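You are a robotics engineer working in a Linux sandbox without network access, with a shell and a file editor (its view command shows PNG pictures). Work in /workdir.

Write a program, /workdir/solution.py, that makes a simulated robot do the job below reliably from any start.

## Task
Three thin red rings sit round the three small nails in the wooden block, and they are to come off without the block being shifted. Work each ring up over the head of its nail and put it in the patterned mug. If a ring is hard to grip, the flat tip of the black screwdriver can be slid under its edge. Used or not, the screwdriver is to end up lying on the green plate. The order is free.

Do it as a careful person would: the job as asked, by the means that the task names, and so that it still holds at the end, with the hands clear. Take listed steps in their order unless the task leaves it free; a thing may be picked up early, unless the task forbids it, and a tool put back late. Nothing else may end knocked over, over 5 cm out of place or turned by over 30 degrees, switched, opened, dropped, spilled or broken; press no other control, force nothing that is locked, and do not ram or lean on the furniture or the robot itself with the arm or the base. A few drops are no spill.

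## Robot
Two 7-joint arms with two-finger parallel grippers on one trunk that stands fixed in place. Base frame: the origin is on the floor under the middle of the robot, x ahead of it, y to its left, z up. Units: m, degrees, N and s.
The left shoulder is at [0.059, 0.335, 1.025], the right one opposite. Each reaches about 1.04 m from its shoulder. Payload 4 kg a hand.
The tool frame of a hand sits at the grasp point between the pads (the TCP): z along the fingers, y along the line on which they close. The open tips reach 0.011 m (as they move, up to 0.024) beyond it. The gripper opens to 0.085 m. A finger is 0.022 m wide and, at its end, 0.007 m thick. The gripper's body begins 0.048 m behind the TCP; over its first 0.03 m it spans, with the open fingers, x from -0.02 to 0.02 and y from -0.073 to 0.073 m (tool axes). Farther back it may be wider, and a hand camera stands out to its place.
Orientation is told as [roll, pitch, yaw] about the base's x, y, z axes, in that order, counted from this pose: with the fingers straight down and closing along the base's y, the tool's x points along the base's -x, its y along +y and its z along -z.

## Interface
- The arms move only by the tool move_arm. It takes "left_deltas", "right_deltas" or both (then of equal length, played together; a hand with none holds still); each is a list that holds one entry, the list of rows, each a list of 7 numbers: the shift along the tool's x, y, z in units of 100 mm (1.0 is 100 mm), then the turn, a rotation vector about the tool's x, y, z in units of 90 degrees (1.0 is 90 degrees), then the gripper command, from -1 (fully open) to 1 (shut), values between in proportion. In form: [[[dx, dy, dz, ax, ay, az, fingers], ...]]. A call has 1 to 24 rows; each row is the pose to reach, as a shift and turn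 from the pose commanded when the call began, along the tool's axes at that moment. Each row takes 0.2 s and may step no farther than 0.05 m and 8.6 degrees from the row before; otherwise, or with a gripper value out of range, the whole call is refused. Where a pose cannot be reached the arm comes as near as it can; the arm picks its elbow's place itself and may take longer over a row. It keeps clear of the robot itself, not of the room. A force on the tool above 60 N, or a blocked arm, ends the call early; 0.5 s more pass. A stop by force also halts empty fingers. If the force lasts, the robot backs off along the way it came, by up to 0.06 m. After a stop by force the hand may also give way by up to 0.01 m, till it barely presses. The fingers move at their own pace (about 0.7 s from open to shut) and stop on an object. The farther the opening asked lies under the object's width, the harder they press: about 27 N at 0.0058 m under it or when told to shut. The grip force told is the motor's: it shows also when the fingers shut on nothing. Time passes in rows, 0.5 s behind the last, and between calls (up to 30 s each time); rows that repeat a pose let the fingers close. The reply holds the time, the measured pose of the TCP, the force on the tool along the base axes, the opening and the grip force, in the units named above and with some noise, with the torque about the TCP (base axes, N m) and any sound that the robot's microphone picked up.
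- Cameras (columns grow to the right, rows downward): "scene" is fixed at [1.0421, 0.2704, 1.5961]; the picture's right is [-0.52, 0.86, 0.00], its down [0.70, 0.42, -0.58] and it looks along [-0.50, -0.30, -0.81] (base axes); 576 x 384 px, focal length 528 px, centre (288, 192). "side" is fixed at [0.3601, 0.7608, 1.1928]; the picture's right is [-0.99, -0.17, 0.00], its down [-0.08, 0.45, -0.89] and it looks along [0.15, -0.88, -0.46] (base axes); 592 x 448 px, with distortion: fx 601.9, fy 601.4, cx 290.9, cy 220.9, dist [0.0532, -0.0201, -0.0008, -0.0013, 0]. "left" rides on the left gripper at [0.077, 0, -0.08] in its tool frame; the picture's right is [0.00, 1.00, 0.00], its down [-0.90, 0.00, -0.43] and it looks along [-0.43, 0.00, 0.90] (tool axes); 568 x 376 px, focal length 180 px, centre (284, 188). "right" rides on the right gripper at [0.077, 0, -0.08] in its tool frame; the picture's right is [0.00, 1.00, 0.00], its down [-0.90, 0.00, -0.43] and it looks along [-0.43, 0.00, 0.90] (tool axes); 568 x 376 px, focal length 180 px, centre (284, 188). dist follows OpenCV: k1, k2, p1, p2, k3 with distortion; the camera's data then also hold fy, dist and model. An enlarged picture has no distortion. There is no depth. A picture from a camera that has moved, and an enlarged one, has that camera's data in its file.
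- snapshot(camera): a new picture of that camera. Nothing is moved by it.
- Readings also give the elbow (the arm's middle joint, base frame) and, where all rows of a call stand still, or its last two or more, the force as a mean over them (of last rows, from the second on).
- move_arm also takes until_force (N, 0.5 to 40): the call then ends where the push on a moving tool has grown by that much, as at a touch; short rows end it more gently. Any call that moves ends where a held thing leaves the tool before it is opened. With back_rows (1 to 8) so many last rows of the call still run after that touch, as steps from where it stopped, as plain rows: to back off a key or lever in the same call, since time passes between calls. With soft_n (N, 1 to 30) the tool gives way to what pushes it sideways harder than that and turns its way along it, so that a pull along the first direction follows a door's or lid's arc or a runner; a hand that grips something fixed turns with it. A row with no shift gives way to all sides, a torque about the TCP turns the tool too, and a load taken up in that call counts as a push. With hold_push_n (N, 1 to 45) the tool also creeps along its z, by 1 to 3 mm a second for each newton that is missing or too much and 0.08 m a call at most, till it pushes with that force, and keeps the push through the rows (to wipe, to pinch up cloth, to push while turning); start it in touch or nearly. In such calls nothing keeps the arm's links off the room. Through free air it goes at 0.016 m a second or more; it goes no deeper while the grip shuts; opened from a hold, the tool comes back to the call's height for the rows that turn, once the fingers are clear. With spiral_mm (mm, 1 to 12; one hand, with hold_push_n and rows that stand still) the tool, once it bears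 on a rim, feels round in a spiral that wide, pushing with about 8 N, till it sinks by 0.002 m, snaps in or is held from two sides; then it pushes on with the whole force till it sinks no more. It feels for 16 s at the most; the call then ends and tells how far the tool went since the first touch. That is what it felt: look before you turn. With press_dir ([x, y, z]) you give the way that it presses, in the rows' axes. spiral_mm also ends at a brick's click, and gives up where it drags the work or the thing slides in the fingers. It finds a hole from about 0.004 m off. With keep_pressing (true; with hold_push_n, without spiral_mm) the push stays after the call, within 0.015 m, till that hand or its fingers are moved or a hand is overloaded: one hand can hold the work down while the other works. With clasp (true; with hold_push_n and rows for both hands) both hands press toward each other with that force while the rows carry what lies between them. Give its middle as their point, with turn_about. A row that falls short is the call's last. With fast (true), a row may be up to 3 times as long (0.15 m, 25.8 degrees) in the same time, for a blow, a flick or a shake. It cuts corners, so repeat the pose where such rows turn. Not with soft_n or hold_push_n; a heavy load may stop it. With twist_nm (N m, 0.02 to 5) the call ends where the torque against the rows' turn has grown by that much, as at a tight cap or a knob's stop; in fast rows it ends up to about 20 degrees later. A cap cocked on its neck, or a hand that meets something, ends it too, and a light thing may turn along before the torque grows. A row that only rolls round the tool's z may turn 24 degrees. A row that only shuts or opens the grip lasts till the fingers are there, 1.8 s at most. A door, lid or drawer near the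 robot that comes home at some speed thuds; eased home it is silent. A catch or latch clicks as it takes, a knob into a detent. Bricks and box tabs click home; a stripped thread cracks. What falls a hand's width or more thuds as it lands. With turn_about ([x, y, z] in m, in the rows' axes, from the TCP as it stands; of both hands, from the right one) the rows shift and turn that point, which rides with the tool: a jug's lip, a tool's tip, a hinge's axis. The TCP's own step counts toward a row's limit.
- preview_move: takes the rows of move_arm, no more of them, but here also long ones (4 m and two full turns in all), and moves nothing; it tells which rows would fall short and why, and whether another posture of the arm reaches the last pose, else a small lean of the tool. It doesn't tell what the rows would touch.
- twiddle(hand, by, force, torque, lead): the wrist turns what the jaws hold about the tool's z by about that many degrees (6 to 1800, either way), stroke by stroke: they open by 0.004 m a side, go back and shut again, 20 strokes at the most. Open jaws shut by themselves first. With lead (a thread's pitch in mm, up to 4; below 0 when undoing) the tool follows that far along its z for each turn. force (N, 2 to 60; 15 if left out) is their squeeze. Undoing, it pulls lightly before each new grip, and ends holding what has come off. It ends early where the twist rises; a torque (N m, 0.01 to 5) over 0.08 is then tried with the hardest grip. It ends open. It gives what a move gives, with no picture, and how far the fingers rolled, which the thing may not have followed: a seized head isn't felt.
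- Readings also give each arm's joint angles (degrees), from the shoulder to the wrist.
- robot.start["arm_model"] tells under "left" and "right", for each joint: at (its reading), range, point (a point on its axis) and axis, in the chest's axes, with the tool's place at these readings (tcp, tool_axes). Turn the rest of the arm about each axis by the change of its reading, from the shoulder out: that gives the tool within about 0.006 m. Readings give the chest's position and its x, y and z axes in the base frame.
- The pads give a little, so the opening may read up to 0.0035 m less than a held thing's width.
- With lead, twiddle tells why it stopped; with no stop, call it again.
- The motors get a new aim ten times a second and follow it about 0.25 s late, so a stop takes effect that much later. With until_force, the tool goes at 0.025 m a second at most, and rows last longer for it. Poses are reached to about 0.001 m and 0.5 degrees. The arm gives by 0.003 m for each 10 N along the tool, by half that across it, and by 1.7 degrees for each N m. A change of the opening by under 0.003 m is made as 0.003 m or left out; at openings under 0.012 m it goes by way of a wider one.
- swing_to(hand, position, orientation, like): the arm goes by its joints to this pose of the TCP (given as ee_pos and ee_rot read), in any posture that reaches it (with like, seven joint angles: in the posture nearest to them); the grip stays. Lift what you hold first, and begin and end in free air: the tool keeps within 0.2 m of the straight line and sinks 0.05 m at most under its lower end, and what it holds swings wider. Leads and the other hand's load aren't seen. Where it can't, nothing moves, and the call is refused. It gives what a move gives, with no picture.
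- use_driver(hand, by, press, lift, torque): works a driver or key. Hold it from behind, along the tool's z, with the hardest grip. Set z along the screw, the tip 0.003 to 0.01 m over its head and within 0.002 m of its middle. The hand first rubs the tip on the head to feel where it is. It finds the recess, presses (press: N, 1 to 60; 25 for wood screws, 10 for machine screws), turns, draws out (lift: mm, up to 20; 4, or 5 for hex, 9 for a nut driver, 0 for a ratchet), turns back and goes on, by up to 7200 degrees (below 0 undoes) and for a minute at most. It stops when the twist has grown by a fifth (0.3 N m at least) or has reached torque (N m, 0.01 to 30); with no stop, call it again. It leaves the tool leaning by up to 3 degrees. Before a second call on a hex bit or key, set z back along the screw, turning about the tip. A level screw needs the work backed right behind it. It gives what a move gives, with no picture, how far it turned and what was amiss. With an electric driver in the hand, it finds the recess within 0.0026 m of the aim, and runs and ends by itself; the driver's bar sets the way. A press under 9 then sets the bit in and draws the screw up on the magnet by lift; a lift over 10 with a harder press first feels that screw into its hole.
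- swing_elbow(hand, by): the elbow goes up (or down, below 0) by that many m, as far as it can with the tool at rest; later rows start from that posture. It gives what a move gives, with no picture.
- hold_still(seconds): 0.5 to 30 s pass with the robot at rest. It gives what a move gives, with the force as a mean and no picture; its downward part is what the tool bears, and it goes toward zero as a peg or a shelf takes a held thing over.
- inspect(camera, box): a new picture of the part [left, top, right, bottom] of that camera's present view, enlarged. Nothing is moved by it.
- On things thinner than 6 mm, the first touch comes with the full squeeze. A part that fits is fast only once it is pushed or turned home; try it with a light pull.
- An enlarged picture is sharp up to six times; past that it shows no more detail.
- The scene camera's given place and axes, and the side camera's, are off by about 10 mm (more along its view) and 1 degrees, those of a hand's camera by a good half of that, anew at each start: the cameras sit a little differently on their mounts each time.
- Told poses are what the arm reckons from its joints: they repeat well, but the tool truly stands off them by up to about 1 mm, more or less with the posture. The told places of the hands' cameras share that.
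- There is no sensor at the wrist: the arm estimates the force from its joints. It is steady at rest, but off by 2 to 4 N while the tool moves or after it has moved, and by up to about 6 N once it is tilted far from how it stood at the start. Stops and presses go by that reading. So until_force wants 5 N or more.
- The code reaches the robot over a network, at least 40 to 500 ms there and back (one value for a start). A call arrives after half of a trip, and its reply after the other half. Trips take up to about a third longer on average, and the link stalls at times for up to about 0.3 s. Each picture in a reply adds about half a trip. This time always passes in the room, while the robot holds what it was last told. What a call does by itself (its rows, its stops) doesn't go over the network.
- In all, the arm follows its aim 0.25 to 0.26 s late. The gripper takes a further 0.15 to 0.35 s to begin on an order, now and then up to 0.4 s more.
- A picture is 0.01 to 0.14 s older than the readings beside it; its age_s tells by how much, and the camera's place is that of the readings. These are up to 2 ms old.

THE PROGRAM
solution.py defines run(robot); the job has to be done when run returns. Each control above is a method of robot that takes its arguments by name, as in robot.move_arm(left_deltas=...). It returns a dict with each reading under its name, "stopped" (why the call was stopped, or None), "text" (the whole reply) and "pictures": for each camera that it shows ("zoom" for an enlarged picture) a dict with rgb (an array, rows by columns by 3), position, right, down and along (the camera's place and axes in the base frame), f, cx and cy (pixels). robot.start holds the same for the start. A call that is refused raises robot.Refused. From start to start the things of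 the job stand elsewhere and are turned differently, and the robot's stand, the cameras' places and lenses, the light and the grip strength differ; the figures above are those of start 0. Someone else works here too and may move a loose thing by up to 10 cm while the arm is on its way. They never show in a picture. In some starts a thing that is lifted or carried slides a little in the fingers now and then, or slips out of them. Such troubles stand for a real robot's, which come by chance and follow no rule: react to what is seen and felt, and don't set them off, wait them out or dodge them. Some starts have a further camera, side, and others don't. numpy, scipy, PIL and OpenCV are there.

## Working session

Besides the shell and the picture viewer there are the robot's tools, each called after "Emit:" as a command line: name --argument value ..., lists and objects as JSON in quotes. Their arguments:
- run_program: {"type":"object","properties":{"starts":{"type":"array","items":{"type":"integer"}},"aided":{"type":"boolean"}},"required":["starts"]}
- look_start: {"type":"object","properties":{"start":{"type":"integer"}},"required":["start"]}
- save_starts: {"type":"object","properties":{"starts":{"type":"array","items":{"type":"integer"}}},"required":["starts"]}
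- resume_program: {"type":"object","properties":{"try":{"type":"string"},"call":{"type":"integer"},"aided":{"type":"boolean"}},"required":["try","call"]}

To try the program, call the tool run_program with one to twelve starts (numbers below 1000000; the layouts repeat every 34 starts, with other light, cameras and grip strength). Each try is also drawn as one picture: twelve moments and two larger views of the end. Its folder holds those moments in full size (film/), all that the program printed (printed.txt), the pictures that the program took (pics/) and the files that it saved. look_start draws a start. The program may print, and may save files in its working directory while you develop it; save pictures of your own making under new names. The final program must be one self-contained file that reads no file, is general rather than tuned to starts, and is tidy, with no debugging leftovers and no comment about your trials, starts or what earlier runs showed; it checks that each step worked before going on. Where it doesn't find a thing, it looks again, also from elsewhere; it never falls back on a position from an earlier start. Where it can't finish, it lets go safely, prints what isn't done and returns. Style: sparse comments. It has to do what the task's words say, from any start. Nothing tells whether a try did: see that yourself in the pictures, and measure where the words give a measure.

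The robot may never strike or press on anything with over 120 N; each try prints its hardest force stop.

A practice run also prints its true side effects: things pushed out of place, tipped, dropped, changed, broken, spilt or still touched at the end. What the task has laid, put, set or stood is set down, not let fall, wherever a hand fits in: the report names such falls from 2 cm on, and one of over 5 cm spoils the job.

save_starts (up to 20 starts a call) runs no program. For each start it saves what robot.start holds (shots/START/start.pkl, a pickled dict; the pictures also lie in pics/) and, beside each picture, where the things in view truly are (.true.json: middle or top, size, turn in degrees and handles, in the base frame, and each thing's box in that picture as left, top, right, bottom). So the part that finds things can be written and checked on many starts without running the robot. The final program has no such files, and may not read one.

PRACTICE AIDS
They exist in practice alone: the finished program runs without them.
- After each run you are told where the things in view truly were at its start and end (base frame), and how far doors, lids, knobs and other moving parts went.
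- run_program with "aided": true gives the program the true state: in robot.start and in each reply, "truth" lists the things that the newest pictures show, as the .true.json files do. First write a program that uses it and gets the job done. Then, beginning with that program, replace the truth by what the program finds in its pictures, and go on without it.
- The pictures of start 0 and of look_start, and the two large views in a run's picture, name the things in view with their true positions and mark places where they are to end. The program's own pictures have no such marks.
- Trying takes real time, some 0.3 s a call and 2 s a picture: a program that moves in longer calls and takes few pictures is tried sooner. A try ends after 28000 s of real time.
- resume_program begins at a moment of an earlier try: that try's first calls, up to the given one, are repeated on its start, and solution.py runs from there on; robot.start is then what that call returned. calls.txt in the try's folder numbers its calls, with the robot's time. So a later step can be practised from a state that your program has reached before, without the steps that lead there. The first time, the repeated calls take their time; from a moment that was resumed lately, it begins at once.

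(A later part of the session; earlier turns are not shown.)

```bash
cd /workdir; cat src/e_job.py
```

```text
class Job:
    def __init__(self, robot):
        self.robot = robot
        self.arms = [Arm(robot, name) for name in ("left", "right")]
        self.bench = Bench()
        self.missed = {}
        self.row_whole = True
        self.delivered = 0

    def take_stock(self):
        """Rough places of all the things, from the views that the robot has at hand."""
        bench = self.bench
        for shift in ((0, 0, 0), (0, 0, 0), (0.08, -0.12, 0), (-0.16, 0, 0), (0, 0.24, 0)):
            for arm in self.arms:
                if any(shift) and arm.can_follow([shifted(arm.pose, shift)]):
                    arm.move([shifted(arm.pose, shift)])
            views = [arm.look() for arm in self.arms] + [self.scene_view()]
            rows = [row for row in map(find_ring_row, views) if row is not None]
            if rows:
                break
        else:
            raise Setback("the rings on the block were not found")
        bench.set_block(min(rows, key=lambda row: sum(norm(row[1] - other[1]) for other in rows)))
        for kind in (PLATE, MUG, DRIVER):
            near = at_height(bench.spot(BLOCK), bench.table + kind.height)
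            bench.places[kind] = Fit(likely_places(kind, views, near)[0])

    def scene_view(self):
        return View(self.robot.snapshot(camera="scene")["pictures"]["scene"])

    def use_arm_for(self, *points):
        """Take the arm that is nearest to these points, with the other one out of its way."""
        usable = [arm for arm in self.arms if arm.fix is not None or self.row_whole]
        self.arm = min(usable, key=lambda arm: max(apart(points, arm.shoulder)) + min(0.1 * arm.balks, 0.25))
        self.park(self.arms[self.arm is self.arms[0]])
        self.unwind()
        if self.arm.fix is None:
            self.calibrate()

    def park(self, arm):
        self.rise(arm)
        rest = self.bench.rest(arm)
        if apart(arm.pose.p, rest) > 0.04 or arm.pose.p[2] < rest[2] - 0.015:
            with suppress(Setback):
                arm.move(self.bench.rest_plan(arm))

    def unwind(self):
        """High over the table, swing back to the plain posture if a joint has wound toward its end stop."""
        arm, rest = self.arm, self.bench.rest(self.arm)
        if arm.winding > 100:
            self.park(arm)
            if arm.pose.p[2] > rest[2] - 0.08:
                with suppress(self.robot.Refused):
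                    arm.swing_plain(rest)

    def rise(self, arm):
        z, lifted = self.bench.cruise, shifted(arm.pose, 0.03 * UP)
        if arm.pose.p[2] < z - 0.005:
            ways = sorted([[backed_to(arm.pose, z)], [raised_to(arm.pose, z)]], key=arm.effort)
            arm.move(next(filter(arm.can_follow, ways), [lifted, backed_to(lifted, z)]), 0.02)

    def go(self, poses):
        self.arm.move(self.bench.transit(self.arm, poses), 0.025 if self.arm.load else 0.04)
        self.arm.raise_elbow()
        self.arm.check_load()

    def calibrate(self):
        """Find how the hand camera really sits, from four views of the three rings."""
        arm, bench = self.arm, self.bench
        views = [self.see_ring_row()]
        rings = bench.nails() + UP * RING_H / 2
        azimuth = heading(rings[1] - arm.shoulder)
        way = -np.sign(arm.roll) * arm.roll_sign
        first = arm.twist(arm.pose) + azimuth + way * max(abs(arm.roll) - 135, 0)
        for k in range(3):
            if not bench.places[MUG].support:
                self.scan(MUG)
            # The lean swings against the yaw, so that each view tilts the hand in another way.
            stance = (first + 70 * k * way, *(18 * turn(azimuth - 60 * (k - 1) * way)[:2, 0]))
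            self.go(bench.vantage(arm, rings[1], rings[1, 2] + 0.11, stance))
            views.append(arm.look(rings[1], NAIL_PITCH + 0.05))
        fix = None
        for search in (0.03, 0.005):
            sightings = []
            for view, (index, ring) in product([View(v.picture, fix) for v in views], enumerate(rings)):
                fit = find_ring(view, ring, search)
                if fit and fit.support > 0.6:
                    sightings.append((view, view.project(fit.p), index))
            if len(sightings) < 9:
                raise Setback("too few rings were seen to calibrate the hand camera")
            fix, rings, miss = solve_mount(sightings, rings)
        if miss > 0.002:
            raise Setback("the views of the rings disagree")
        arm.fix = fix
        bench.set_block(rings)
        bench.rings = [Fit(p, None) for p in rings]

    def see_ring_row(self):
        for _ in self.outlooks(self.bench.spot(BLOCK)):
            view = self.arm.look(self.bench.spot(BLOCK), 0.22)
            row = find_ring_row(view)
            if row is not None:
                self.bench.set_block(row)
                return view
        raise Setback("the three rings were not seen from above")

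    def outlooks(self, *points):
        """Move the hand camera high over the points, then over places around the block."""
        bench, arm = self.bench, self.arm
        self.rise(arm)
        around = bench.spot(BLOCK) + 0.17 * spokes(4) @ bench.frame(BLOCK).R.T
        for target in [*points, *sorted(around, key=lambda p: apart(p, points[-1]))]:
            try:
                poses = bench.vantage(arm, target, bench.table + 0.27)
            except NoWay:
                continue
            self.go(poses)
            yield

    def sight(self, kind):
        """Look where a thing was and, unless it is plainly there, as far as someone may have moved it."""
        near, fits = self.bench.spot(kind), []
        for search in (0.02, 0.13):
            if not fits or fits[0].support < 0.7:
                fits += filter(None, [kind.find(self.arm.look(near, kind.radius + search + 0.01), near, search)])
        if fits:
            self.bench.places[kind] = fits[-1] if fits[-1].support > fits[0].support + 0.05 else fits[0]
        return bool(fits)

    def scan(self, kind):
        """Look for a thing where it was, then all over the table, without moving."""
        bench = self.bench
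        if self.sight(kind):
            return True
        near = at_height(bench.spot(BLOCK), bench.table + kind.height)
        for p in likely_places(kind, [self.arm.look(), self.scene_view()], near):
            fit = kind.find(self.arm.look(p, kind.radius + 0.05), p, 0.04)
            if fit:
                bench.places[kind] = fit
                return True
        return False

    def locate(self, kind):
        if not any(self.scan(kind) for _ in self.outlooks(self.bench.spot(kind))):
            raise Setback(f"the {kind.name} was not found")

    def missed_before(self, kind):
        """Note that a thing is missed; tell whether it was found after all when last missed at this place."""
        before, self.missed[kind] = self.missed.get(kind, np.zeros(3)), self.bench.spot(kind)
        return apart(before, self.missed[kind]) < 0.008

    def track(self, kind):
        """Find a thing again; tell whether the hand could stay where it is."""
        if self.sight(kind) or self.missed_before(kind):
            return True
        self.locate(kind)
        return False

    def confirm(self, kind, seen):
        if not seen and not self.missed_before(kind):
            raise Setback(f"the {kind.name} is no longer where it was")

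    def check_block(self):
        known = self.bench.places[BLOCK]
        if self.sight(BLOCK) and apart(known.p, self.bench.spot(BLOCK)) < 0.0025:
            self.bench.places[BLOCK] = known

    def close_in(self, plan, look, slack=0.012):
        """Hover as `plan` says until what `look` sees from there no longer changes the plan."""
        arm, seen = self.arm, False
        for attempt in range(4):
            *way, hover, last = plan()
            if seen and norm(hover.p - arm.pose.p) < slack and angle_between(hover.R, arm.pose.R) < 12:
                break
            self.go(way + [hover])
            seen = attempt == 3 or look()
        return hover, last

    def put_driver_on_plate(self):
        bench = self.bench
        if not self.arm.load:
            self.use_arm_for(bench.spot(DRIVER), bench.spot(PLATE))
            if self.driver_is_on_plate():
                return
            self.pick_driver()
        self.lay_driver()
        if not self.driver_is_on_plate():
            raise Setback("the screwdriver does not lie well on the plate")

    def driver_is_on_plate(self):
        self.locate(DRIVER)
        self.track(PLATE)
        return self.bench.driver_on_plate()

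    def grip_driver(self, hold):
        arm, bench = self.arm, self.bench
        arm.set_fingers(hold.opening)

        def look():
            self.check_block()
            return self.track(DRIVER)

        hover, grasp = self.close_in(lambda: bench.driver_plan(arm, hold), look)
        arm.move([hover])
        if arm.move([backed(grasp, 0.008)], 0.005, guard=8):
            raise Setback(f"the fingers met something on the way to the {hold.name}")
        if arm.feel(backed(grasp, -0.001), 0.002, 6):
            arm.move([backed(arm.pose, 0.0025)])
        arm.set_fingers(0.0)
        if not hold.widths[0] < arm.width < hold.widths[1]:
            raise Setback(f"the {hold.name} is not between the fingers")

    def draw_driver_out(self):
        """Take the screwdriver by its shaft and slide it over the table, away from the block."""
        arm, bench = self.arm, self.bench
        self.grip_driver(SHAFT)
        start, lay = arm.pose, bench.places[DRIVER]
        arm.feel(shifted(start, bench.way_out()), 0.003, 8)
        bench.places[DRIVER] = lay._replace(p=lay.p + arm.pose.p - start.p)
        arm.set_fingers(SHAFT.opening)
        self.rise(arm)

    def pick_driver(self):
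        arm, bench = self.arm, self.bench
        if not self.sight(MUG) and not bench.places[MUG].support:
            with suppress(Setback):
                self.locate(MUG)
        try:
            self.grip_driver(HANDLE)
        except NoWay:
            if norm(bench.way_out()) < 0.008:
                raise
            self.draw_driver_out()
            self.grip_driver(HANDLE)
        grip, R = bench.frame(DRIVER)
        self.confirm(DRIVER, driver_slide(arm.look(), grip, heading(R[:, 0])) < 0.028)
        x = arm.pose.R.T @ R[:, 0] * [1, 0, 1]
        x, y = x / norm(x), np.array([0, -np.sign(x[0]), 0])
        arm.load = DRIVER.name
        arm.held = Pose((grip - arm.pose.p) @ arm.pose.R * [1, 0, 1], np.column_stack([x, y, np.cross(x, y)]))
        arm.move([backed(arm.pose, 0.04)], 0.008)
        arm.check_load()

    def lay_driver(self):
        arm, bench = self.arm, self.bench
        _, ready = self.close_in(lambda: bench.plate_plan(arm), lambda: self.track(PLATE), 0.018)
        if not arm.feel(ready, 0.004, 6):
            arm.feel(shifted(ready, -0.015 * UP), 0.0015, 5)
        arm.check_load()
        self.let_go(DRIVER_OPEN)
        self.rise(arm)

    def let_go(self, opening):
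        arm = self.arm
        if arm.load == DRIVER.name:
            self.bench.places[DRIVER] = Fit(placed(arm.held.p, arm.pose), heading(arm.pose.R @ arm.held.R[:, 0]))
        arm.set_fingers(opening)
        arm.load = None

    def put_rings_in_mug(self):
        bench = self.bench
        while True:
            if not self.arm.load:
                self.use_arm_for(*[ring.p for ring in bench.rings] or [bench.spot(BLOCK)], bench.spot(MUG))
                if not bench.rings and not self.search_rings():
                    return
                self.pick_ring()
            self.drop_ring()

    def see_ring(self, near):
        arm, bench = self.arm, self.bench
        ring = find_ring(arm.look(near, 0.04), near, 0.015)
        nail = min(bench.nails(), key=lambda p: norm(p - near))
        lies_flat = ring and ring.growth < 0.0006
        if lies_flat or norm(nail - near) > 0.035:
            return ring
        self.go(bench.vantage(arm, nail, bench.cruise, lead=arm.mount.p[0]))
        return find_cocked_ring(arm.look(nail + UP * NAIL_H / 2, 0.04), nail, 0.015)

    def search_rings(self):
        """Look for rings outside the mug: all round while one is missing, else just over the block."""
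        arm, bench = self.arm, self.bench
        for _ in islice(self.outlooks(bench.spot(BLOCK), bench.spot(MUG)), 1 if self.delivered >= 3 else None):
            self.check_block()
            self.sight(MUG)
            view, mouth = arm.look(), bench.spot(MUG)
            for pixel, width in view.red_blobs():
                p = bench.ring_place(view, pixel)
                in_mug = apart(view.onto(pixel, mouth[2]), mouth) < MUG_R
                sized = 0.4 < width * view.grain(p) / (2 * RING_R) < 1.8
                if sized and not in_mug and apart(p, bench.spot(BLOCK)) < 0.45:
                    ring = self.see_ring(p)
                    if ring and all(apart(ring.p, other.p) > 0.006 for other in bench.rings):
                        bench.rings.append(ring)
            if bench.rings:
                return True
        return False

    def pick_ring(self):
        arm, bench = self.arm, self.bench
        ring, *bench.rings = sorted(bench.rings, key=lambda fit: apart(fit.p, bench.spot(MUG)))
        arm.set_fingers(RING_OPEN)
        bench.mug_handle = None
        if ring.p[2] < bench.spot(MUG)[2] - 0.02 and apart(ring.p, bench.spot(MUG)) < 0.1:
            self.locate(MUG)
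            bench.mug_handle = find_mug_handle(arm.look(bench.spot(MUG), 0.08), bench.spot(MUG))

        def look():
            nonlocal ring
            ring = self.see_ring(ring.p) if ring.yaw is None else ring
            if not ring:
                raise Setback("the ring is not where it was")
            return True

        _, ready = self.close_in(lambda: bench.ring_plan(arm, ring), look)
        arm.move([raised_to(ready, bench.cruise - 0.012)], 0.02)
        if arm.move([ready], 0.005, guard=8):
            raise Setback("the fingers met something on the way to the ring")
        if not arm.feel(shifted(ready, -0.02 * UP), 0.0007, 5, due=0.015):
            raise Setback("the fingers found no surface under the ring")
        arm.move([shifted(arm.pose, 0.001 * UP)])
        arm.set_fingers(RING_GRIP)
        if not RING_GRIP + 0.002 < arm.width < 2 * RING_R + 0.003:
            raise Setback("the ring is not between the fingers")
        arm.load, self.row_whole = "ring", False
        self.work_over_head(ring)

    def off_nail(self, ring):
        """How far the gripped ring has to go sideways to pass the head of its nail."""
        if ring.yaw is not None:
            return 0.006 * turn(ring.yaw)[:, 0]
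        if min(apart(self.bench.nails(), ring.p)) > RING_R:
            return np.zeros(3)
        view = self.arm.look(ring.p + UP * NAIL_H / 2, 0.03)
        gripped = find_ring(view, ring.p + UP * RING_RIDE, 0.005) or ring
        head = find_nail_head(view, ring.p + UP * (NAIL_H - RING_H / 2), 0.008)
        return np.zeros(3) if head is None else at_height(head - gripped.p, 0.0)

    def work_over_head(self, ring):
        """Lift the ring, centred on its nail; if it catches, lay it back."""
        arm, start, centring = self.arm, self.arm.pose, self.off_nail(ring)
        arm.move([shifted(start, 0.003 * UP), shifted(start, centring + 0.007 * UP)], 0.002)
        if arm.move([shifted(start, centring + 0.034 * UP)], 0.003, guard=6):
            arm.feel(shifted(start, centring), 0.003, 8)
            self.let_go(RING_OPEN)
            raise Setback("the ring caught on the nail's head")
        arm.check_load()

    def confirm_mug(self):
        mouth = self.bench.spot(MUG)
        self.confirm(MUG, find_mug(self.arm.look(mouth, MUG_R + 0.02), mouth, 0.003, least=0.2))

    def drop_ring(self):
        arm, bench = self.arm, self.bench
        self.rise(arm)
        _, ready = self.close_in(lambda: bench.mug_plan(arm), lambda: self.track(MUG))
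        arm.move([ready], 0.012)
        self.confirm_mug()
        arm.feel(shifted(ready, -0.043 * UP), 0.003, 5)
        if arm.pose.p[2] > ready.p[2] - 0.03:
            raise Setback("the fingers did not get into the mug")
        self.confirm_mug()
        arm.check_load()
        arm.set_fingers(RING_RELEASE)
        arm.set_fingers(RING_GRIP)
        if arm.grips():
            raise Setback("the ring stayed between the fingers")
        arm.load = None
        self.delivered += 1
        arm.move([ready], 0.008)
        self.rise(arm)

    def recover(self):
        """After a setback: unless the hand still has its load, free it and get it clear."""
        arm = self.arm
        arm.raise_elbow()
        if arm.load and arm.grips():
            self.unwind()
        else:
            self.bench.rings = []
            self.let_go(arm.width + 0.008 if arm.opening in (0.0, RING_GRIP) else arm.opening)
            self.rise(arm)

    def set_down(self):
        """Lower whatever is still in the hand until it rests, and leave it."""
        arm = self.arm
        if arm.load:
            with suppress(Setback):
                arm.feel(raised_to(arm.pose, self.bench.table), 0.004, 5)
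            self.let_go(arm.width + 0.008)
            self.rise(arm)

    def persist(self, step, tries):
        troubles = (Setback, self.robot.Refused)
        for _ in range(tries):
            try:
                step()
                return True
            except troubles as setback:
                print(f"Setback: {setback}.")
                if isinstance(setback, NoWay):
                    self.arm.balks += 1
                elif self.arm.grips() or not self.arm.load:
                    self.bench.mishaps.append(self.arm.aim)
                with suppress(*troubles):
                    self.recover()
        with suppress(*troubles):
            self.set_down()
        return False


def run(robot):
    job = Job(robot)
    if not job.persist(job.take_stock, 2):
        print("Not done: the rings are still on their nails, and the screwdriver is not on the plate.")
        return
    job.persist(job.put_driver_on_plate, 10)
    cleared = job.persist(job.put_rings_in_mug, 20)
    laid = job.persist(job.put_driver_on_plate, 5)
    job.persist(lambda: job.park(job.arm), 2)
    if not cleared:
        print(f"Not done: only {job.delivered} of the three rings were put in the mug.")
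    elif job.delivered < 3:
        print("Not sure: a ring slipped and was not found again. It may have fallen into the mug.")
    if not laid:
        print("Not done: the screwdriver is not known to lie on the plate.")
```

View /workdir/runs/050_start2095/film.png

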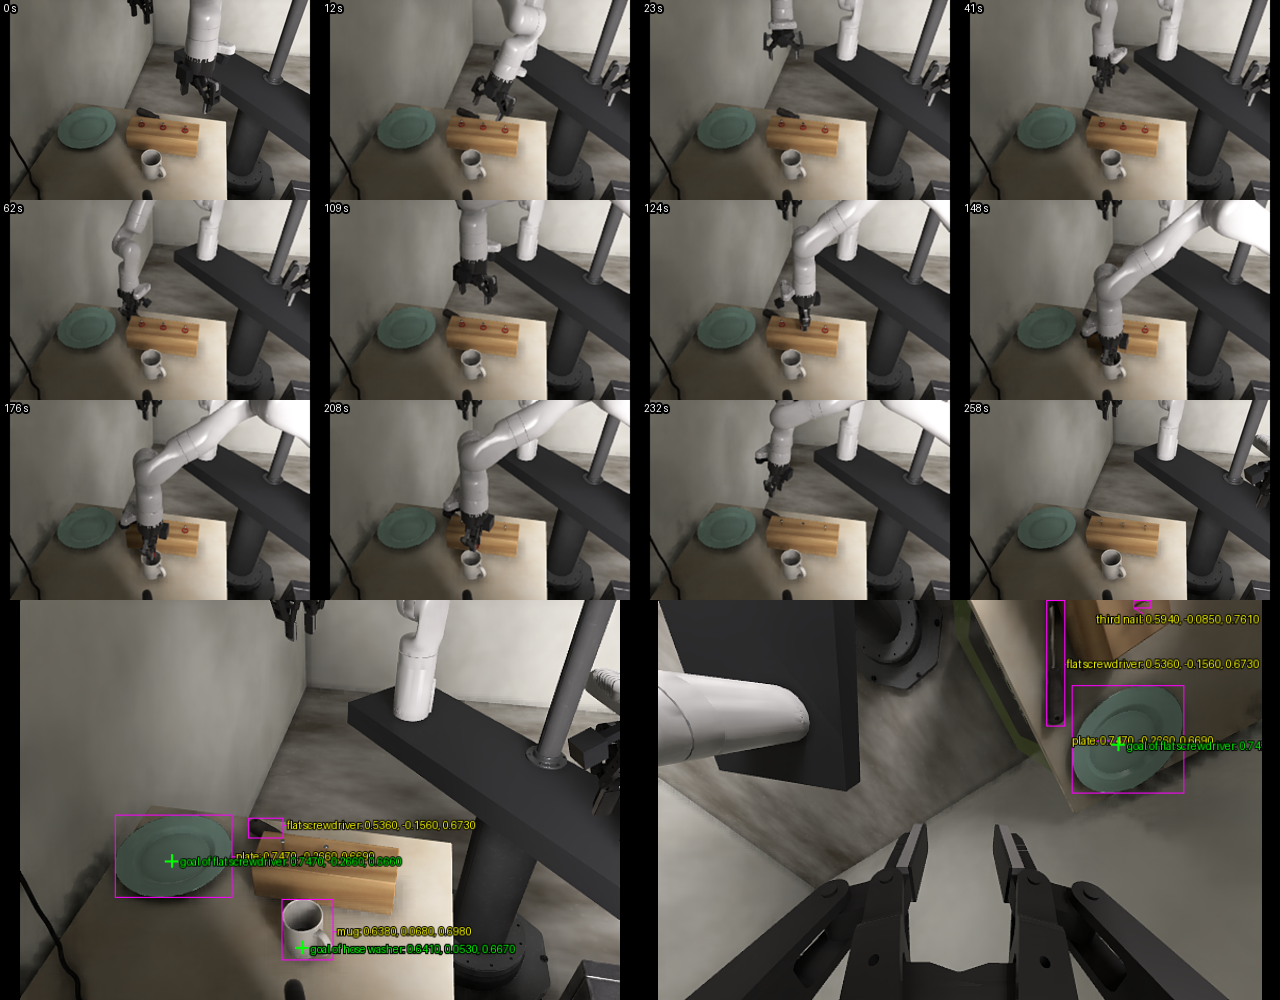

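```bash
cd /workdir; cat src/a_head.py src/c_arm.py src/z_dev.py; cat build.sh
```

```text
"""Lay the screwdriver on the plate, and lift the three rings off their nails into the mug."""
import heapq
from collections import namedtuple
from contextlib import suppress
from functools import partial
from itertools import combinations, islice, product

import cv2
import numpy as np
from numpy.linalg import norm
from scipy.ndimage import gaussian_filter
from scipy.optimize import least_squares
from scipy.spatial import ConvexHull
from scipy.spatial.transform import Rotation

# Sizes of the things, in metres. Angles are in degrees throughout.
RING_R, RING_H = 0.0125, 0.0035
NAIL_H, HEAD_R, NAIL_PITCH = 0.0235, 0.0042, 0.08
BLOCK_L, BLOCK_W, BLOCK_H = 0.26, 0.089, 0.089
MUG_R, MUG_BORE, MUG_H = 0.034, 0.0308, 0.081
PLATE_R, PLATE_H = 0.115, 0.022
PLATE_PROFILE = ([0.058, 0.075, PLATE_R], [0.006, 0.016, PLATE_H])
# The screwdriver's origin is in the thick of its handle; its x runs toward the tip.
HANDLE_R, SHAFT_R, DRIVER_MIDDLE, DRIVER_TIP = 0.0158, 0.003, 0.06, 0.167
HANDLE_PROFILE = ([-0.047, -0.04, -0.01, 0.02, 0.037, 0.05, 0.058],
                  [0.009, 0.0145, HANDLE_R, 0.0145, 0.0112, 0.012, 0.008])

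MAX_OPENING, WRIST_LENGTH, WRIST_RANGE, ROLL_RANGE = 0.085, 0.31, (0.24, 0.72), 165
RING_OPEN, RING_GRIP, RING_RELEASE, RING_RIDE = 0.036, 0.020, 0.029, 0.0013
DRIVER_OPEN, DRIVER_ROOM, DRIVER_OFFSET, DRIVER_REST = 0.046, 0.055, 0.048, 0.029
PLAIN_POSTURE = [0, 5, 0, 105, 0, 70, 0]
UP = np.array([0.0, 0.0, 1.0])
DOWN = np.diag([-1.0, 1.0, -1.0])

Pose = namedtuple("Pose", "p R")
Outline = namedtuple("Outline", "points normals thickness")
Fit = namedtuple("Fit", "p yaw growth support", defaults=(0.0, 0.0, 0.0))
Kind = namedtuple("Kind", "name height radius scores find")
Hold = namedtuple("Hold", "name x radius opening floor widths")

HANDLE = Hold("handle", 0.0, HANDLE_R, DRIVER_OPEN, 0.0035, (0.026, 0.039))
SHAFT = Hold("shaft", 0.077, SHAFT_R, 0.018, 0.001, (0.002, 0.009))


class Setback(Exception):
    """A step did not work; it may be tried again."""


class NoWay(Setback):
    """The arm in use cannot get there."""


def turn(yaw=0.0, pitch=0.0, roll=0.0):
    return Rotation.from_euler("xyz", [roll, pitch, yaw], degrees=True).as_matrix()


def tilt(lean):
    return Rotation.from_rotvec([lean[1], -lean[0], 0.0], degrees=True).as_matrix()


def facing(stance):
    """The hand's orientation for a stance: its yaw, and the fingers' lean toward x and y."""
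    return tilt(stance[1:]) @ turn(stance[0]) @ DOWN


def stance_of(R):
    level = norm(R[:2, 2])
    lean = R[:2, 2] * np.degrees(np.arctan2(level, -R[2, 2])) / max(level, 1e-9)
    return np.append(heading(-tilt(lean).T @ R[:, 0]), lean)


def angle_between(a, b):
    return np.degrees(np.arccos(np.clip((np.trace(a.T @ b) - 1) / 2, -1.0, 1.0)))


def wrap(angle):
    return (angle + 180.0) % 360.0 - 180.0


def heading(v):
    return np.degrees(np.arctan2(v[1], v[0]))


def at_height(p, z):
    return np.array([p[0], p[1], z])


def apart(a, b):
    return norm(np.subtract(a, b)[..., :2], axis=-1)


def shifted(pose, by):
    return Pose(pose.p + by, pose.R)


def raised_to(pose, z):
    return Pose(at_height(pose.p, z), pose.R)


def backed(pose, by):
    return shifted(pose, -by * pose.R[:, 2])


def backed_to(pose, z):
    return backed(pose, (pose.p[2] - z) / pose.R[2, 2])


def placed(points, pose):
    return points @ pose.R.T + pose.p


def spokes(n):
    a = np.arange(n) * 2 * np.pi / n
    return np.stack([np.cos(a), np.sin(a), np.zeros(n)], axis=1)


def box_points(low, high, n=3):
    return np.array(list(product(*(np.linspace(a, b, n) for a, b in zip(low, high)))))


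def tip_reach(opening):
    """How far the fingertips stand beyond the TCP; they swing forward as they close."""
    return np.sqrt(0.0575 ** 2 - (0.037 - (MAX_OPENING - opening) / 2) ** 2) - 0.033


def hand_parts(opening):
    """Surface points of the hand in its tool frame, as a list of convex parts."""
    tip, gap = tip_reach(opening), opening / 2
    # Sections through a finger: z, inner y, outer y, half width.
    pad = [(tip, gap, gap + 0.007, 0.011), (tip - 0.004, gap, gap + 0.014, 0.011),
           (tip - 0.036, gap, gap + 0.015, 0.011)]
    links = [(tip - 0.037, gap + 0.005, gap + 0.024, 0.014), (tip - 0.051, gap, gap + 0.032, 0.019),
             (-0.075, 0.01, 0.068, 0.02)]
    parts = []
    for sections, side in product((pad, links), (-1, 1)):
        levels = np.vstack([np.linspace(a, b, 2 + int((a[0] - b[0]) / 0.007))
                            for a, b in zip(sections, sections[1:])])
        parts.append(np.array([(x, side * y, z) for z, inner, outer, half in levels
                               for x in (-half, 0, half) for y in (inner, outer)]))
    parts.append(box_points((-0.02, -0.03, -0.075), (0.02, 0.03, -0.048)))
    return parts


def hand_points(opening):
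    wrist = [0.047 * spokes(12) - z * UP for z in np.arange(0.08, 0.36, 0.03)]
    cameras = [box_points((0.06, -0.018, -0.12), (0.102, 0.018, -0.074)),
               box_points((0.04, -0.047, -0.19), (0.088, 0.047, -0.14)),
               box_points((-0.068, -0.022, -0.14), (-0.04, 0.022, -0.085))]
    return np.vstack(hand_parts(opening) + wrist + cameras)


def driver_points(slide):
    """Surface points of a screwdriver that may have slid this far along itself."""
    girth = spokes(8)[:, [2, 0, 1]]
    return np.vstack([girth * np.interp(x, *HANDLE_PROFILE, right=0.004) + [x, 0, 0]
                      for x in np.linspace(HANDLE_PROFILE[0][0] - slide, DRIVER_TIP + slide, 26)])


class Arm:
    def __init__(self, robot, name):
        self.robot, self.name = robot, name
        self.read(robot.start)
        model = robot.start["arm_model"][name]
        self.shoulder = np.add(robot.start["chest position"], model["point"][1])
        self.roll_sign = np.sign(model["axis"][6][2])
        self.lens = robot.start["pictures"][name]
        eye, axes = camera_pose(self.lens, np.zeros(6))
        self.mount = Pose((eye - self.pose.p) @ self.pose.R, self.pose.R.T @ axes)
        self.fix = None
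        self.aim = self.pose
        self.opening = MAX_OPENING
        self.load = None
        self.held = None
        self.balks = 0

    def read(self, reply):
        R = turn(*reply[f"{self.name}_ee_rot"][::-1]) @ DOWN
        self.pose = Pose(np.array(reply[f"{self.name}_ee_pos"]), R)
        self.width = reply[f"{self.name}_grip_width"]
        joints = reply[f"{self.name}_joint angles"]
        self.winding, self.bend, self.roll = np.abs(joints[:5:2]).max(), joints[5], joints[6]
        self.elbow = np.array(reply[f"{self.name}_elbow"])
        return reply

    def body(self):
        """Surface points of the hand, and of the screwdriver if it is held, in the tool frame."""
        load = [placed(driver_points(0.02), self.held)] if self.load == DRIVER.name else []
        return np.vstack([hand_points(self.width)] + load)

    def view(self, picture):
        hand = [placed(part, self.pose) for part in hand_parts(min(self.width, MAX_OPENING))]
        return View(picture, self.fix, hand)

    def look(self, centre=None, half=0.0):
        """The hand camera's whole view, or its enlargement of a level square about `centre`."""
        if centre is None:
            return self.view(self.robot.snapshot(camera=self.name)["pictures"][self.name])
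        axes = self.pose.R @ self.mount.R
        told = dict(zip(("right", "down", "along"), axes.T), position=placed(self.mount.p, self.pose))
        pixels = View({**self.lens, **told}, self.fix).project(centre + half * spokes(16))
        size = np.array(self.lens["rgb"].shape[1::-1])
        low, high = np.clip(pixels.min(axis=0), 0, size), np.clip(pixels.max(axis=0), 0, size)
        extent = np.maximum(high - low, 64)
        low = np.clip((low + high - extent) / 2, 0, size - extent)
        box = [int(v) for v in np.append(low, low + extent)]
        return self.view(self.robot.inspect(camera=self.name, box=box)["pictures"]["zoom"])

    def wrist(self, pose):
        return backed(pose, WRIST_LENGTH).p - self.shoulder

    def twist(self, pose):
        return stance_of(pose.R)[0] - heading(self.wrist(pose))

    def roll_at(self, pose):
        """Roughly where the last joint would stand at this pose."""
        return wrap(self.roll + self.roll_sign * (self.twist(pose) - self.twist(self.pose)))

    def effort(self, poses):
        """A cost for going through these poses; infinite if they lie farther out of range than the arm does now."""
        spans = np.array([norm(self.wrist(pose)) for pose in [self.pose] + poses])
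        rolls = np.array([self.roll] + [self.roll_at(pose) for pose in poses])
        margins = np.array([np.minimum(spans - WRIST_RANGE[0], WRIST_RANGE[1] - spans) / 0.04,
                            (ROLL_RANGE - np.abs(rolls)) / 30])
        least = margins[:, 1:].min(axis=1)
        if np.any(least < np.minimum(margins[:, 0] - 0.1, 0)):
            return np.inf
        return np.abs(np.diff(rolls)).sum() / 200 + np.maximum(1 - least, 0).sum()

    def leg(self, a, b, step):
        """Small steps from a to b, turning the way round that the last joint allows."""
        start = stance_of(a.R)
        change = stance_of(b.R) - start
        swing = wrap(heading(self.wrist(b)) - heading(self.wrist(a)))
        change[0] = self.roll_sign * (self.roll_at(b) - self.roll_at(a)) + swing
        n = int(max(norm(b.p - a.p) / step, norm(change) / 7)) + 1
        return [Pose(a.p + t * (b.p - a.p), facing(start + t * change)) for t in np.linspace(0, 1, n + 1)[1:]]

    def route(self, poses, step):
        """Small steps through the poses; a long leg bows outward rather than pass close to the shoulder."""
        steps = []
        for a, b in zip([self.pose] + poses, poses):
            leg = self.leg(a, b, step)
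            via = min(leg, key=lambda pose: norm(self.wrist(pose)))
            if apart(a.p, b.p) > 0.15 and norm(self.wrist(via)) < WRIST_RANGE[0]:
                outward = at_height(self.wrist(via), 0.0)
                via = shifted(via, outward * ((WRIST_RANGE[0] + 0.04) / norm(outward) - 1))
                leg = self.leg(a, via, step) + self.leg(via, b, step)
            steps += leg
        return steps

    def rows(self, poses):
        p, R = self.pose
        rows, last = [], np.zeros(3)
        for pose in poses:
            spin = Rotation.from_matrix(R.T @ pose.R).as_rotvec(degrees=True)
            # Past a half turn, the rotation vector has to keep its direction.
            last = spin * (1 - 360 / norm(spin)) if norm(spin - last) > 180 else spin
            rows.append([*(pose.p - p) @ R * 10, *last / 90, 1 - 2 * self.opening / MAX_OPENING])
        return {f"{self.name}_deltas": [np.array(rows).tolist()]}

    def can_follow(self, poses):
        steps = self.route(poses, 0.03)
        reply = self.robot.preview_move(**self.rows(steps[::-(len(steps) // 24 + 1)][::-1]))
        return "every row is in reach" in reply["text"]

    def move(self, poses, step=0.04, guard=None):
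        """Go through the poses. With a guard force, stop at a touch and tell whether there was one."""
        steps, self.aim = self.route(poses, step), poses[-1]
        options = {"until_force": guard} if guard else {}
        for first in range(0, len(steps), 23):
            reply = self.read(self.robot.move_arm(**self.rows(steps[first:first + 23]), **options))
            if guard and "as much as was asked" in (reply["stopped"] or ""):
                return True
            if reply["stopped"]:
                raise Setback(f"the {self.name} arm stopped: {reply['stopped']}")
            goal = steps[:first + 23][-1]
            if norm(goal.p - self.pose.p) > 0.006 or angle_between(goal.R, self.pose.R) > 2.5:
                raise Setback(f"the {self.name} arm fell short")
        return False

    def feel(self, goal, step, guard, due=0.005):
        """Move to the goal and tell whether something was met. A touch before it is due has to repeat."""
        last = goal.p
        while self.move([goal], step, guard):
            if norm(self.pose.p - goal.p) < due or norm(self.pose.p - last) < 0.003:
                return True
            last = self.pose.p
        return False

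    def raise_elbow(self):
        """Swing the elbow back up if it has drifted out, unless the wrist would flip over or run out of roll."""
        aside = (self.elbow - self.shoulder) @ turn(heading(self.wrist(self.pose)))[:, 1]
        if abs(aside) > 0.13 and abs(self.bend) > 30 and abs(self.roll) < 120:
            self.read(self.robot.swing_elbow(hand=self.name, by=0.3))

    def swing_plain(self, p):
        self.read(self.robot.swing_to(hand=self.name, position=p.tolist(), orientation=[0, 0, 180],
                                      like=PLAIN_POSTURE))

    def set_fingers(self, opening):
        self.opening = opening
        self.read(self.robot.move_arm(**self.rows([self.pose] * 3)))

    def grips(self):
        """Whether something keeps the fingers apart."""
        return self.width > max(self.opening + 0.0015, 0.015)

    def check_load(self):
        if self.load and not self.grips():
            raise Setback(f"the {self.load} slipped out of the fingers")


# ---- development hook (not part of the final program) ----
import pickle as _pickle, time as _time, sys as _sys
_LOG = []
_TRUTH_FOR = ()
import builtins as _b
_F = None
def print(*a, **k):
    global _F
    if _F is None: _F = open("log.txt", "w")
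    _b.print(*a, **k, file=_F, flush=True)
    if a and isinstance(a[0], str) and a[0][:1].isupper(): _b.print(f"[{_P.n}]", a[0][:150])
class _Proxy:
    def __init__(s, robot):
        s._r = robot; s.n = 0; s.truth = None; s.last = {t['name']: t for t in robot.start.get('truth') or []}
    def __getattr__(s, k):
        v = getattr(s._r, k)
        if k in ("start", "Refused"): return v
        def call(**kw):
            try: r = v(**kw)
            except s._r.Refused as e:
                s.n += 1; print(f"Refused {k}: {e}"); raise
            s.n += 1
            if k == "swing_to": print(f"Swung {r[kw['hand']+'_joint angles']} {r['stopped']}")
            if r.get("truth"):
                s.truth = r["truth"]
                for t in s.truth:
                    if t["name"] in ("mug", "plate", "flat screwdriver", "blocking with nails", "kettle"):
                        o = s.last.get(t["name"], t)
                        if apart(o["centre"], t["centre"]) > 0.004 and (t["name"] != "flat screwdriver" or abs(t["centre"][2] - o["centre"][2]) < 0.002 and t["centre"][2] < 0.69):
                            print(f"MOVED t={r.get('time')} {t['name']} {o['centre']} {o['yaw']} -> {t['centre']} {t['yaw']}")
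                        s.last[t["name"]] = t
            if k == "move_arm":
                n = "left" if "left_deltas" in kw else "right"
                print(f"  [{s.n}] t={r['time']} {n[0]} rows={len(kw[n+'_deltas'][0])} g={kw.get('until_force')} p={r[n+'_ee_pos']} r={r[n+'_ee_rot']} F={r[n+'_wrist_force']} w={r[n+'_grip_width']} f={r[n+'_finger_force']} j7={r[n+'_joint angles'][6]} E={r[n+'_elbow']} J={r[n+'_joint angles'][:6]}"
                      + (f" STOP {r['stopped'].replace('the force on the tool changed by as much as was asked', 'touch').split(';')[0]}" if r["stopped"] else "") + (" TEXT " + " ".join(l for l in r["text"].splitlines() if "sound" in l.lower() or "heard" in l.lower()) if "sound" in r["text"].lower() or "heard" in r["text"].lower() else ""))
            elif k in ("swing_elbow", "swing_to"):
                n = kw["hand"]; print(f"  [{s.n}] t={r['time']} {k}  p={r[n+'_ee_pos']} r={r[n+'_ee_rot']} j7={r[n+'_joint angles'][6]} E={r[n+'_elbow']} J={r[n+'_joint angles'][:6]} {r['stopped']} {r['text'].splitlines()[0][:150]}")
            elif k == "preview_move":
                if "every row is in" not in r["text"]: print(f"  [{s.n}] preview {r['text'][:500]!r}")
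            return r
        return call
def _wrap(name):
    f = globals()[name]
    def g(view, near, search, **kw):
        t = _time.process_time(); out = f(view, near, search, **kw)
        tr = ""
        key = {"find_ring": "hose washer", "find_cocked_ring": "hose washer", "find_mug": "mug", "find_plate": "plate", "find_driver": "flat screwdriver", "find_block": "blocking with nails"}.get(name)
        true = None
        if _P.truth and key and out is not None:
            c = [np.array(t_["centre"]) + {"mug": -0.016, "flat screwdriver": -0.06}.get(key, 0) * turn(t_.get("yaw") or 0)[:, 0] for t_ in _P.truth if t_["name"] == key]
            if c:
                true = min(c, key=lambda p: apart(p, out.p)); tr = f" ERR {np.round((out.p - true)[:2] * 1000, 1)}"
        o = None if out is None else np.round(out, 4) if name == "find_nail_head" else f"{np.round(out.p, 4)} yaw={out.yaw or 0:.1f} gr={out.growth*1000:.1f} sup={out.support:.2f}"
        if _sys._getframe(1).f_code.co_name != "calibrate" or out is None: print(f"  [{_P.n}] {name} s={search} -> {o}{tr} ({_time.process_time()-t:.1f}s)")
        _LOG.append(dict(n=_P.n, name=name, picture=view.picture, eye=view.eye, axes=view.axes, hidden=view.hidden, near=near, search=search, truth=_P.truth, out=None if out is None else tuple(out)))
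        if _P.truth and name in _TRUTH_FOR:
            for t_ in _P.truth:
                if t_["name"] == key:
                    p = np.array(t_["centre"]) + {"mug": -0.016, "flat screwdriver": -0.06}.get(key, 0) * turn(t_.get("yaw") or 0)[:, 0]
                    if np.abs(p - near)[:2].max() < search: return Fit(at_height(p, near[2]), t_.get("yaw") or 0, 0, 1)
            return None
        return out
    globals()[name] = g
    return g
for _n in ("find_ring", "find_cocked_ring", "find_nail_head", "find_mug", "find_plate", "find_driver", "find_block"): _wrap(_n)
BLOCK, PLATE, MUG, DRIVER = (k._replace(find=globals()[k.find.__name__]) for k in (BLOCK, PLATE, MUG, DRIVER))
_ds = driver_slide
def driver_slide(view, grip, yaw):
    out = _ds(view, grip, yaw); print(f"  [{_P.n}] driver_slide {out:.4f}")
    _pickle.dump([dict(n=_P.n, name="grip", picture=view.picture, eye=view.eye, axes=view.axes, hidden=view.hidden, near=grip, yaw=yaw, search=0, truth=_P.truth, out=None)], open("grip.pkl", "wb"))
    return out
_solve = solve_mount
def solve_mount(s, r):
    out = _solve(s, r); print("  mount", len(s), np.round(out[0][:3] * 1000, 1), np.round(np.degrees(out[0][3:]), 2), "rings", np.round(out[1], 4).tolist(), "miss", round(out[2] * 1000, 2)); return out
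def _trace(cls, names):
    for n in names:
        def mk(n, f):
            def g(self, *a, **k):
                t = _time.process_time()
                if cls is Job: print(f"{n} {[getattr(x, 'name', '') for x in a]}")
                out = f(self, *a, **k)
                if cls is Bench: print(f"  {n}: {np.round(out[-1].p, 4)} stance {np.round(stance_of(out[-1].R))} ({_time.process_time()-t:.1f}s)")
                return out
            return g
        setattr(cls, n, mk(n, getattr(cls, n)))
_trace(Job, ["calibrate", "locate", "pick_driver", "grip_driver", "draw_driver_out", "lay_driver", "pick_ring", "drop_ring", "search_rings", "recover", "set_down"])
_trace(Bench, ["rest_plan", "vantage", "ring_plan", "mug_plan", "driver_plan", "plate_plan"])
_run = run
def run(robot):
    global _P
    for _c in ("left", "right"):
        if _c not in robot.start["pictures"]: robot.start["pictures"][_c] = robot.snapshot(camera=_c)["pictures"][_c]
    _P = _Proxy(robot); _P.truth = robot.start.get("truth")
    try:
        _run(_P)
    finally:
        _pickle.dump(_LOG, open("finds.pkl", "wb"))

_cl = Arm.check_load
def _check(self):
    if self.load == DRIVER.name and _P.truth:
        for t in _P.truth:
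            if t["name"] == "flat screwdriver": print("  carried", t["centre"], t["yaw"], "tilt", t["tilt"], t["foot_top_z"], "model", np.round(placed(placed(np.array([0.06, 0, 0]), self.held), self.pose), 3))
    return _cl(self)
Arm.check_load = _check
#!/bin/bash
cd /workdir
cat src/a_head.py src/b_vision.py src/c_arm.py src/d_bench.py src/e_job.py > solution.py
[ "$1" = dev ] && cat src/z_dev.py >> solution.py
python -c "import solution" && wc -l solution.py
```

```bash
cd /workdir; sed -n 50,66p runs/050_start2095/calls.txt; ls runs/050_start2095/pics | head -80; ./build.sh dev
```

```text
50 49.6 s inspect
51 50.0 s inspect
52 50.8 s preview_move
53 51.6 s move_arm
54 56.8 s move_arm
55 58.3 s move_arm
56 60.0 s move_arm
57 62.3 s move_arm
58 62.4 s snapshot
59 64.3 s move_arm
60 97.3 s move_arm
61 98.4 s move_arm
62 100.0 s move_arm
63 100.2 s preview_move
64 102.4 s move_arm
65 102.5 s preview_move
66 105.5 s move_arm
000_left.json
000_left.png
000_right.json
000_right.png
000_scene.json
000_scene.png
000_side.json
000_side.png
001_left.json
001_left.png
002_right.json
002_right.png
003_scene.json
003_scene.png
009_zoom.json
009_zoom.png
010_zoom.json
010_zoom.png
015_zoom.json
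015_zoom.png
019_zoom.json
019_zoom.png
022_zoom.json
022_zoom.png
026_zoom.json
026_zoom.png
027_zoom.json
027_zoom.png
028_zoom.json
028_zoom.png
029_zoom.json
029_zoom.png
034_zoom.json
034_zoom.png
035_zoom.json
035_zoom.png
036_zoom.json
036_zoom.png
048_zoom.json
048_zoom.png
049_zoom.json
049_zoom.png
050_zoom.json
050_zoom.png
051_zoom.json
051_zoom.png
052_zoom.json
052_zoom.png
057_zoom.json
057_zoom.png
058_zoom.json
058_zoom.png
059_zoom.json
059_zoom.png
068_right.json
068_right.png
082_zoom.json
082_zoom.png
085_zoom.json
085_zoom.png
088_zoom.json
088_zoom.png
092_zoom.json
092_zoom.png
096_zoom.json
096_zoom.png
105_zoom.json
105_zoom.png
113_zoom.json
113_zoom.png
116_zoom.json
116_zoom.png
118_zoom.json
118_zoom.png
129_zoom.json
129_zoom.png
137_zoom.json
137_zoom.png
144_zoom.json
144_zoom.png
1414 solution.py
```

Emit:
run_program --starts '[2095]' --aided true

```text
start 2095: the program ran to its end; ended at 190 s after 164 calls; force stops 0; side effects: none; picture: runs/051_start2095/film.png
truly, at the start (base frame, m): hose washer middle [0.481, 0.028, 0.749], turned -135.0 degrees; mug middle [0.638, 0.068, 0.698], turned 101.0 degrees; hose washer middle [0.537, -0.028, 0.749], turned -135.0 degrees; hose washer middle [0.594, -0.085, 0.749], turned -90.0 degrees; flat screwdriver middle [0.479, -0.139, 0.673], turned 119.0 degrees; plate middle [0.747, -0.266, 0.669], turned 104.0 degrees; first nail middle [0.481, 0.028, 0.761], slid to 0.0 (shut 0.0, open 0.022); second nail middle [0.537, -0.028, 0.761], slid to 0.0 (shut 0.0, open 0.022); third nail middle [0.594, -0.085, 0.761], slid to 0.0 (shut 0.0, open 0.022); blocking with nails middle [0.537, -0.028, 0.702], turned -135.0 degrees; kettle lid middle [0.799,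 0.31, 0.873], turned to -0.0 degrees (shut 0.0, open 82.0); kettle switch middle [0.689, 0.304, 0.696], turned to 0.0 degrees (shut 0.0, open 14.0); kettle middle [0.786, 0.285, 0.772], turned -115.0 degrees; plywood board middle [0.764, 0.057, 0.649], turned -135.0 degrees
truly, at the end (base frame, m): hose washer middle [0.64, 0.053, 0.673], turned -124.0 degrees; mug middle [0.638, 0.068, 0.698], turned 101.0 degrees; hose washer middle [0.641, 0.054, 0.666], turned -134.0 degrees; hose washer middle [0.64, 0.054, 0.669], turned -88.0 degrees; flat screwdriver middle [0.752, -0.252, 0.687], turned 74.0 degrees; plate middle [0.747, -0.265, 0.669], turned 104.0 degrees; takeout box middle [0.254, 0.622, 0.76], turned -45.0 degrees; first nail middle [0.481, 0.028, 0.761], slid to 0.0 (shut 0.0, open 0.022); third nail middle [0.594, -0.085, 0.761], slid to -0.0 (shut 0.0, open 0.022); second nail middle [0.537, -0.028, 0.761], slid to 0.0 (shut 0.0, open 0.022)
truly, parts that move: first nail slides from 0 (shut) to 22 (open) mm: 0 at the start, 0 to 0 on the way, 0 at the end; second nail slides from 0 (shut) to 22 (open) mm: 0 at the start, 0 to 0 on the way, 0 at the end; third nail slides from 0 (shut) to 22 (open) mm: 0 at the start, 0 to 0 on the way, -0 at the end; kettle lid turns from 0 (shut) to 82 (open) degrees: -0 at the start, -0 to -0 on the way, -0 at the end; kettle switch turns from 0 (shut) to 14 (open) degrees: 0 at the start, 0 to 0 on the way, 0 at the end; microwave time dial turns from 0 (shut) to 330 (open) degrees: -0 at the start, -0 to -0 on the way, -0 at the end
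```

Emit:
resume_program --try "050_start2095" --call 46 --aided true

```text
start 2095: the program ran to its end; ended at 291 s after 185 calls; force stops 0; side effects: none; picture: runs/052_start2095/film.png
truly, at the start (base frame, m): hose washer middle [0.481, 0.028, 0.749], turned -135.0 degrees; mug middle [0.638, 0.068, 0.698], turned 101.0 degrees; hose washer middle [0.537, -0.028, 0.749], turned -135.0 degrees; hose washer middle [0.594, -0.085, 0.749], turned -90.0 degrees; flat screwdriver middle [0.479, -0.139, 0.673], turned 119.0 degrees; plate middle [0.747, -0.266, 0.669], turned 104.0 degrees; first nail middle [0.481, 0.028, 0.761], slid to 0.0 (shut 0.0, open 0.022); second nail middle [0.537, -0.028, 0.761], slid to 0.0 (shut 0.0, open 0.022); third nail middle [0.594, -0.085, 0.761], slid to 0.0 (shut 0.0, open 0.022); blocking with nails middle [0.537, -0.028, 0.702], turned -135.0 degrees; kettle lid middle [0.799, 0.31, 0.873], turned to -0.0 degrees (shut 0.0, open 82.0); kettle switch middle [0.689, 0.304, 0.696], turned to 0.0 degrees (shut 0.0, open 14.0); kettle middle [0.786, 0.285, 0.772], turned -115.0 degrees; plywood board middle [0.764, 0.057, 0.649], turned -135.0 degrees
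truly, at the end (base frame, m): hose washer middle [0.641, 0.054, 0.673], turned -124.0 degrees; mug middle [0.638, 0.068, 0.698], turned 101.0 degrees; hose washer middle [0.641, 0.053, 0.666], turned -147.0 degrees; hose washer middle [0.64, 0.054, 0.669], turned -76.0 degrees; flat screwdriver middle [0.535, -0.156, 0.673], turned 113.0 degrees; plate middle [0.747, -0.266, 0.669], turned 104.0 degrees; first nail middle [0.481, 0.029, 0.761], slid to -0.0 (shut 0.0, open 0.022); third nail middle [0.594, -0.084, 0.761], slid to -0.0 (shut 0.0, open 0.022); second nail middle [0.537, -0.028, 0.761], slid to -0.0 (shut 0.0, open 0.022)
truly, parts that move: first nail slides from 0 (shut) to 22 (open) mm: 0 at the start, 0 to 0 on the way, -0 at the end; second nail slides from 0 (shut) to 22 (open) mm: 0 at the start, 0 to 0 on the way, -0 at the end; third nail slides from 0 (shut) to 22 (open) mm: 0 at the start, 0 to 0 on the way, -0 at the end; kettle lid turns from 0 (shut) to 82 (open) degrees: -0 at the start, -0 to -0 on the way, -0 at the end; kettle switch turns from 0 (shut) to 14 (open) degrees: 0 at the start, 0 to 0 on the way, 0 at the end; microwave time dial turns from 0 (shut) to 330 (open) degrees: -0 at the start, -0 to -0 on the way, -0 at the end
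[37] Setback: the right arm has no clear way.
[37] Setback: the right arm has no clear way.
[37] Setback: the right arm has no clear way.
[37] Setback: the right arm has no clear way.
[37] Setback: the right arm has no clear way.
[37] Setback: the right arm has no clear way.
[37] Setback: the right arm has no clear way.
[37] Setback: the right arm has no clear way.
[37] Setback: the right arm has no clear way.
[37] Setback: the right arm has no clear way.
[176] Setback: the left arm has no clear way.
[176] Setback: the left arm has no clear way.
[176] Setback: the left arm has no clear way.
[176] Setback: the left arm has no clear way.
[176] Setback: the left arm has no clear way.
[183] Not done: the screwdriver is not known to lie on the plate.
```

```bash
cd /workdir; cat lg.sh; python - <<'E'
from PIL import Image
ims=[Image.open(f'runs/050_start2095/pics/{n}.png').convert('RGB') for n in ('057_zoom','058_zoom','059_zoom','068_right')]
W=Image.new('RGB',(1200,800))
for i,im in enumerate(ims):
    im.thumbnail((600,400)); W.paste(im,((i%2)*600,(i//2)*400))
W.save('exp/v.png')
E
```

```text
#!/bin/bash
# lg.sh run from to : compact log between call numbers
awk -v a=$2 -v b=$3 '{ if (match($0,/^  \[[0-9]+\]/)) n=substr($0,4,RLENGTH-4)+0; if (n>=a && n<=b) print }' /workdir/runs/$1/log.txt | sed 's/ rows=[0-9]*//; s/g=None //; s/XXXX//; s/ yaw=-\?0.0//; s/ ([0-9.]*s)$//; s/stopped in row//; s/([a-z]* hand)//' | awk '!(/preview/ && p){print} {p=/preview/}' | cut -c1-${4:-140}
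```

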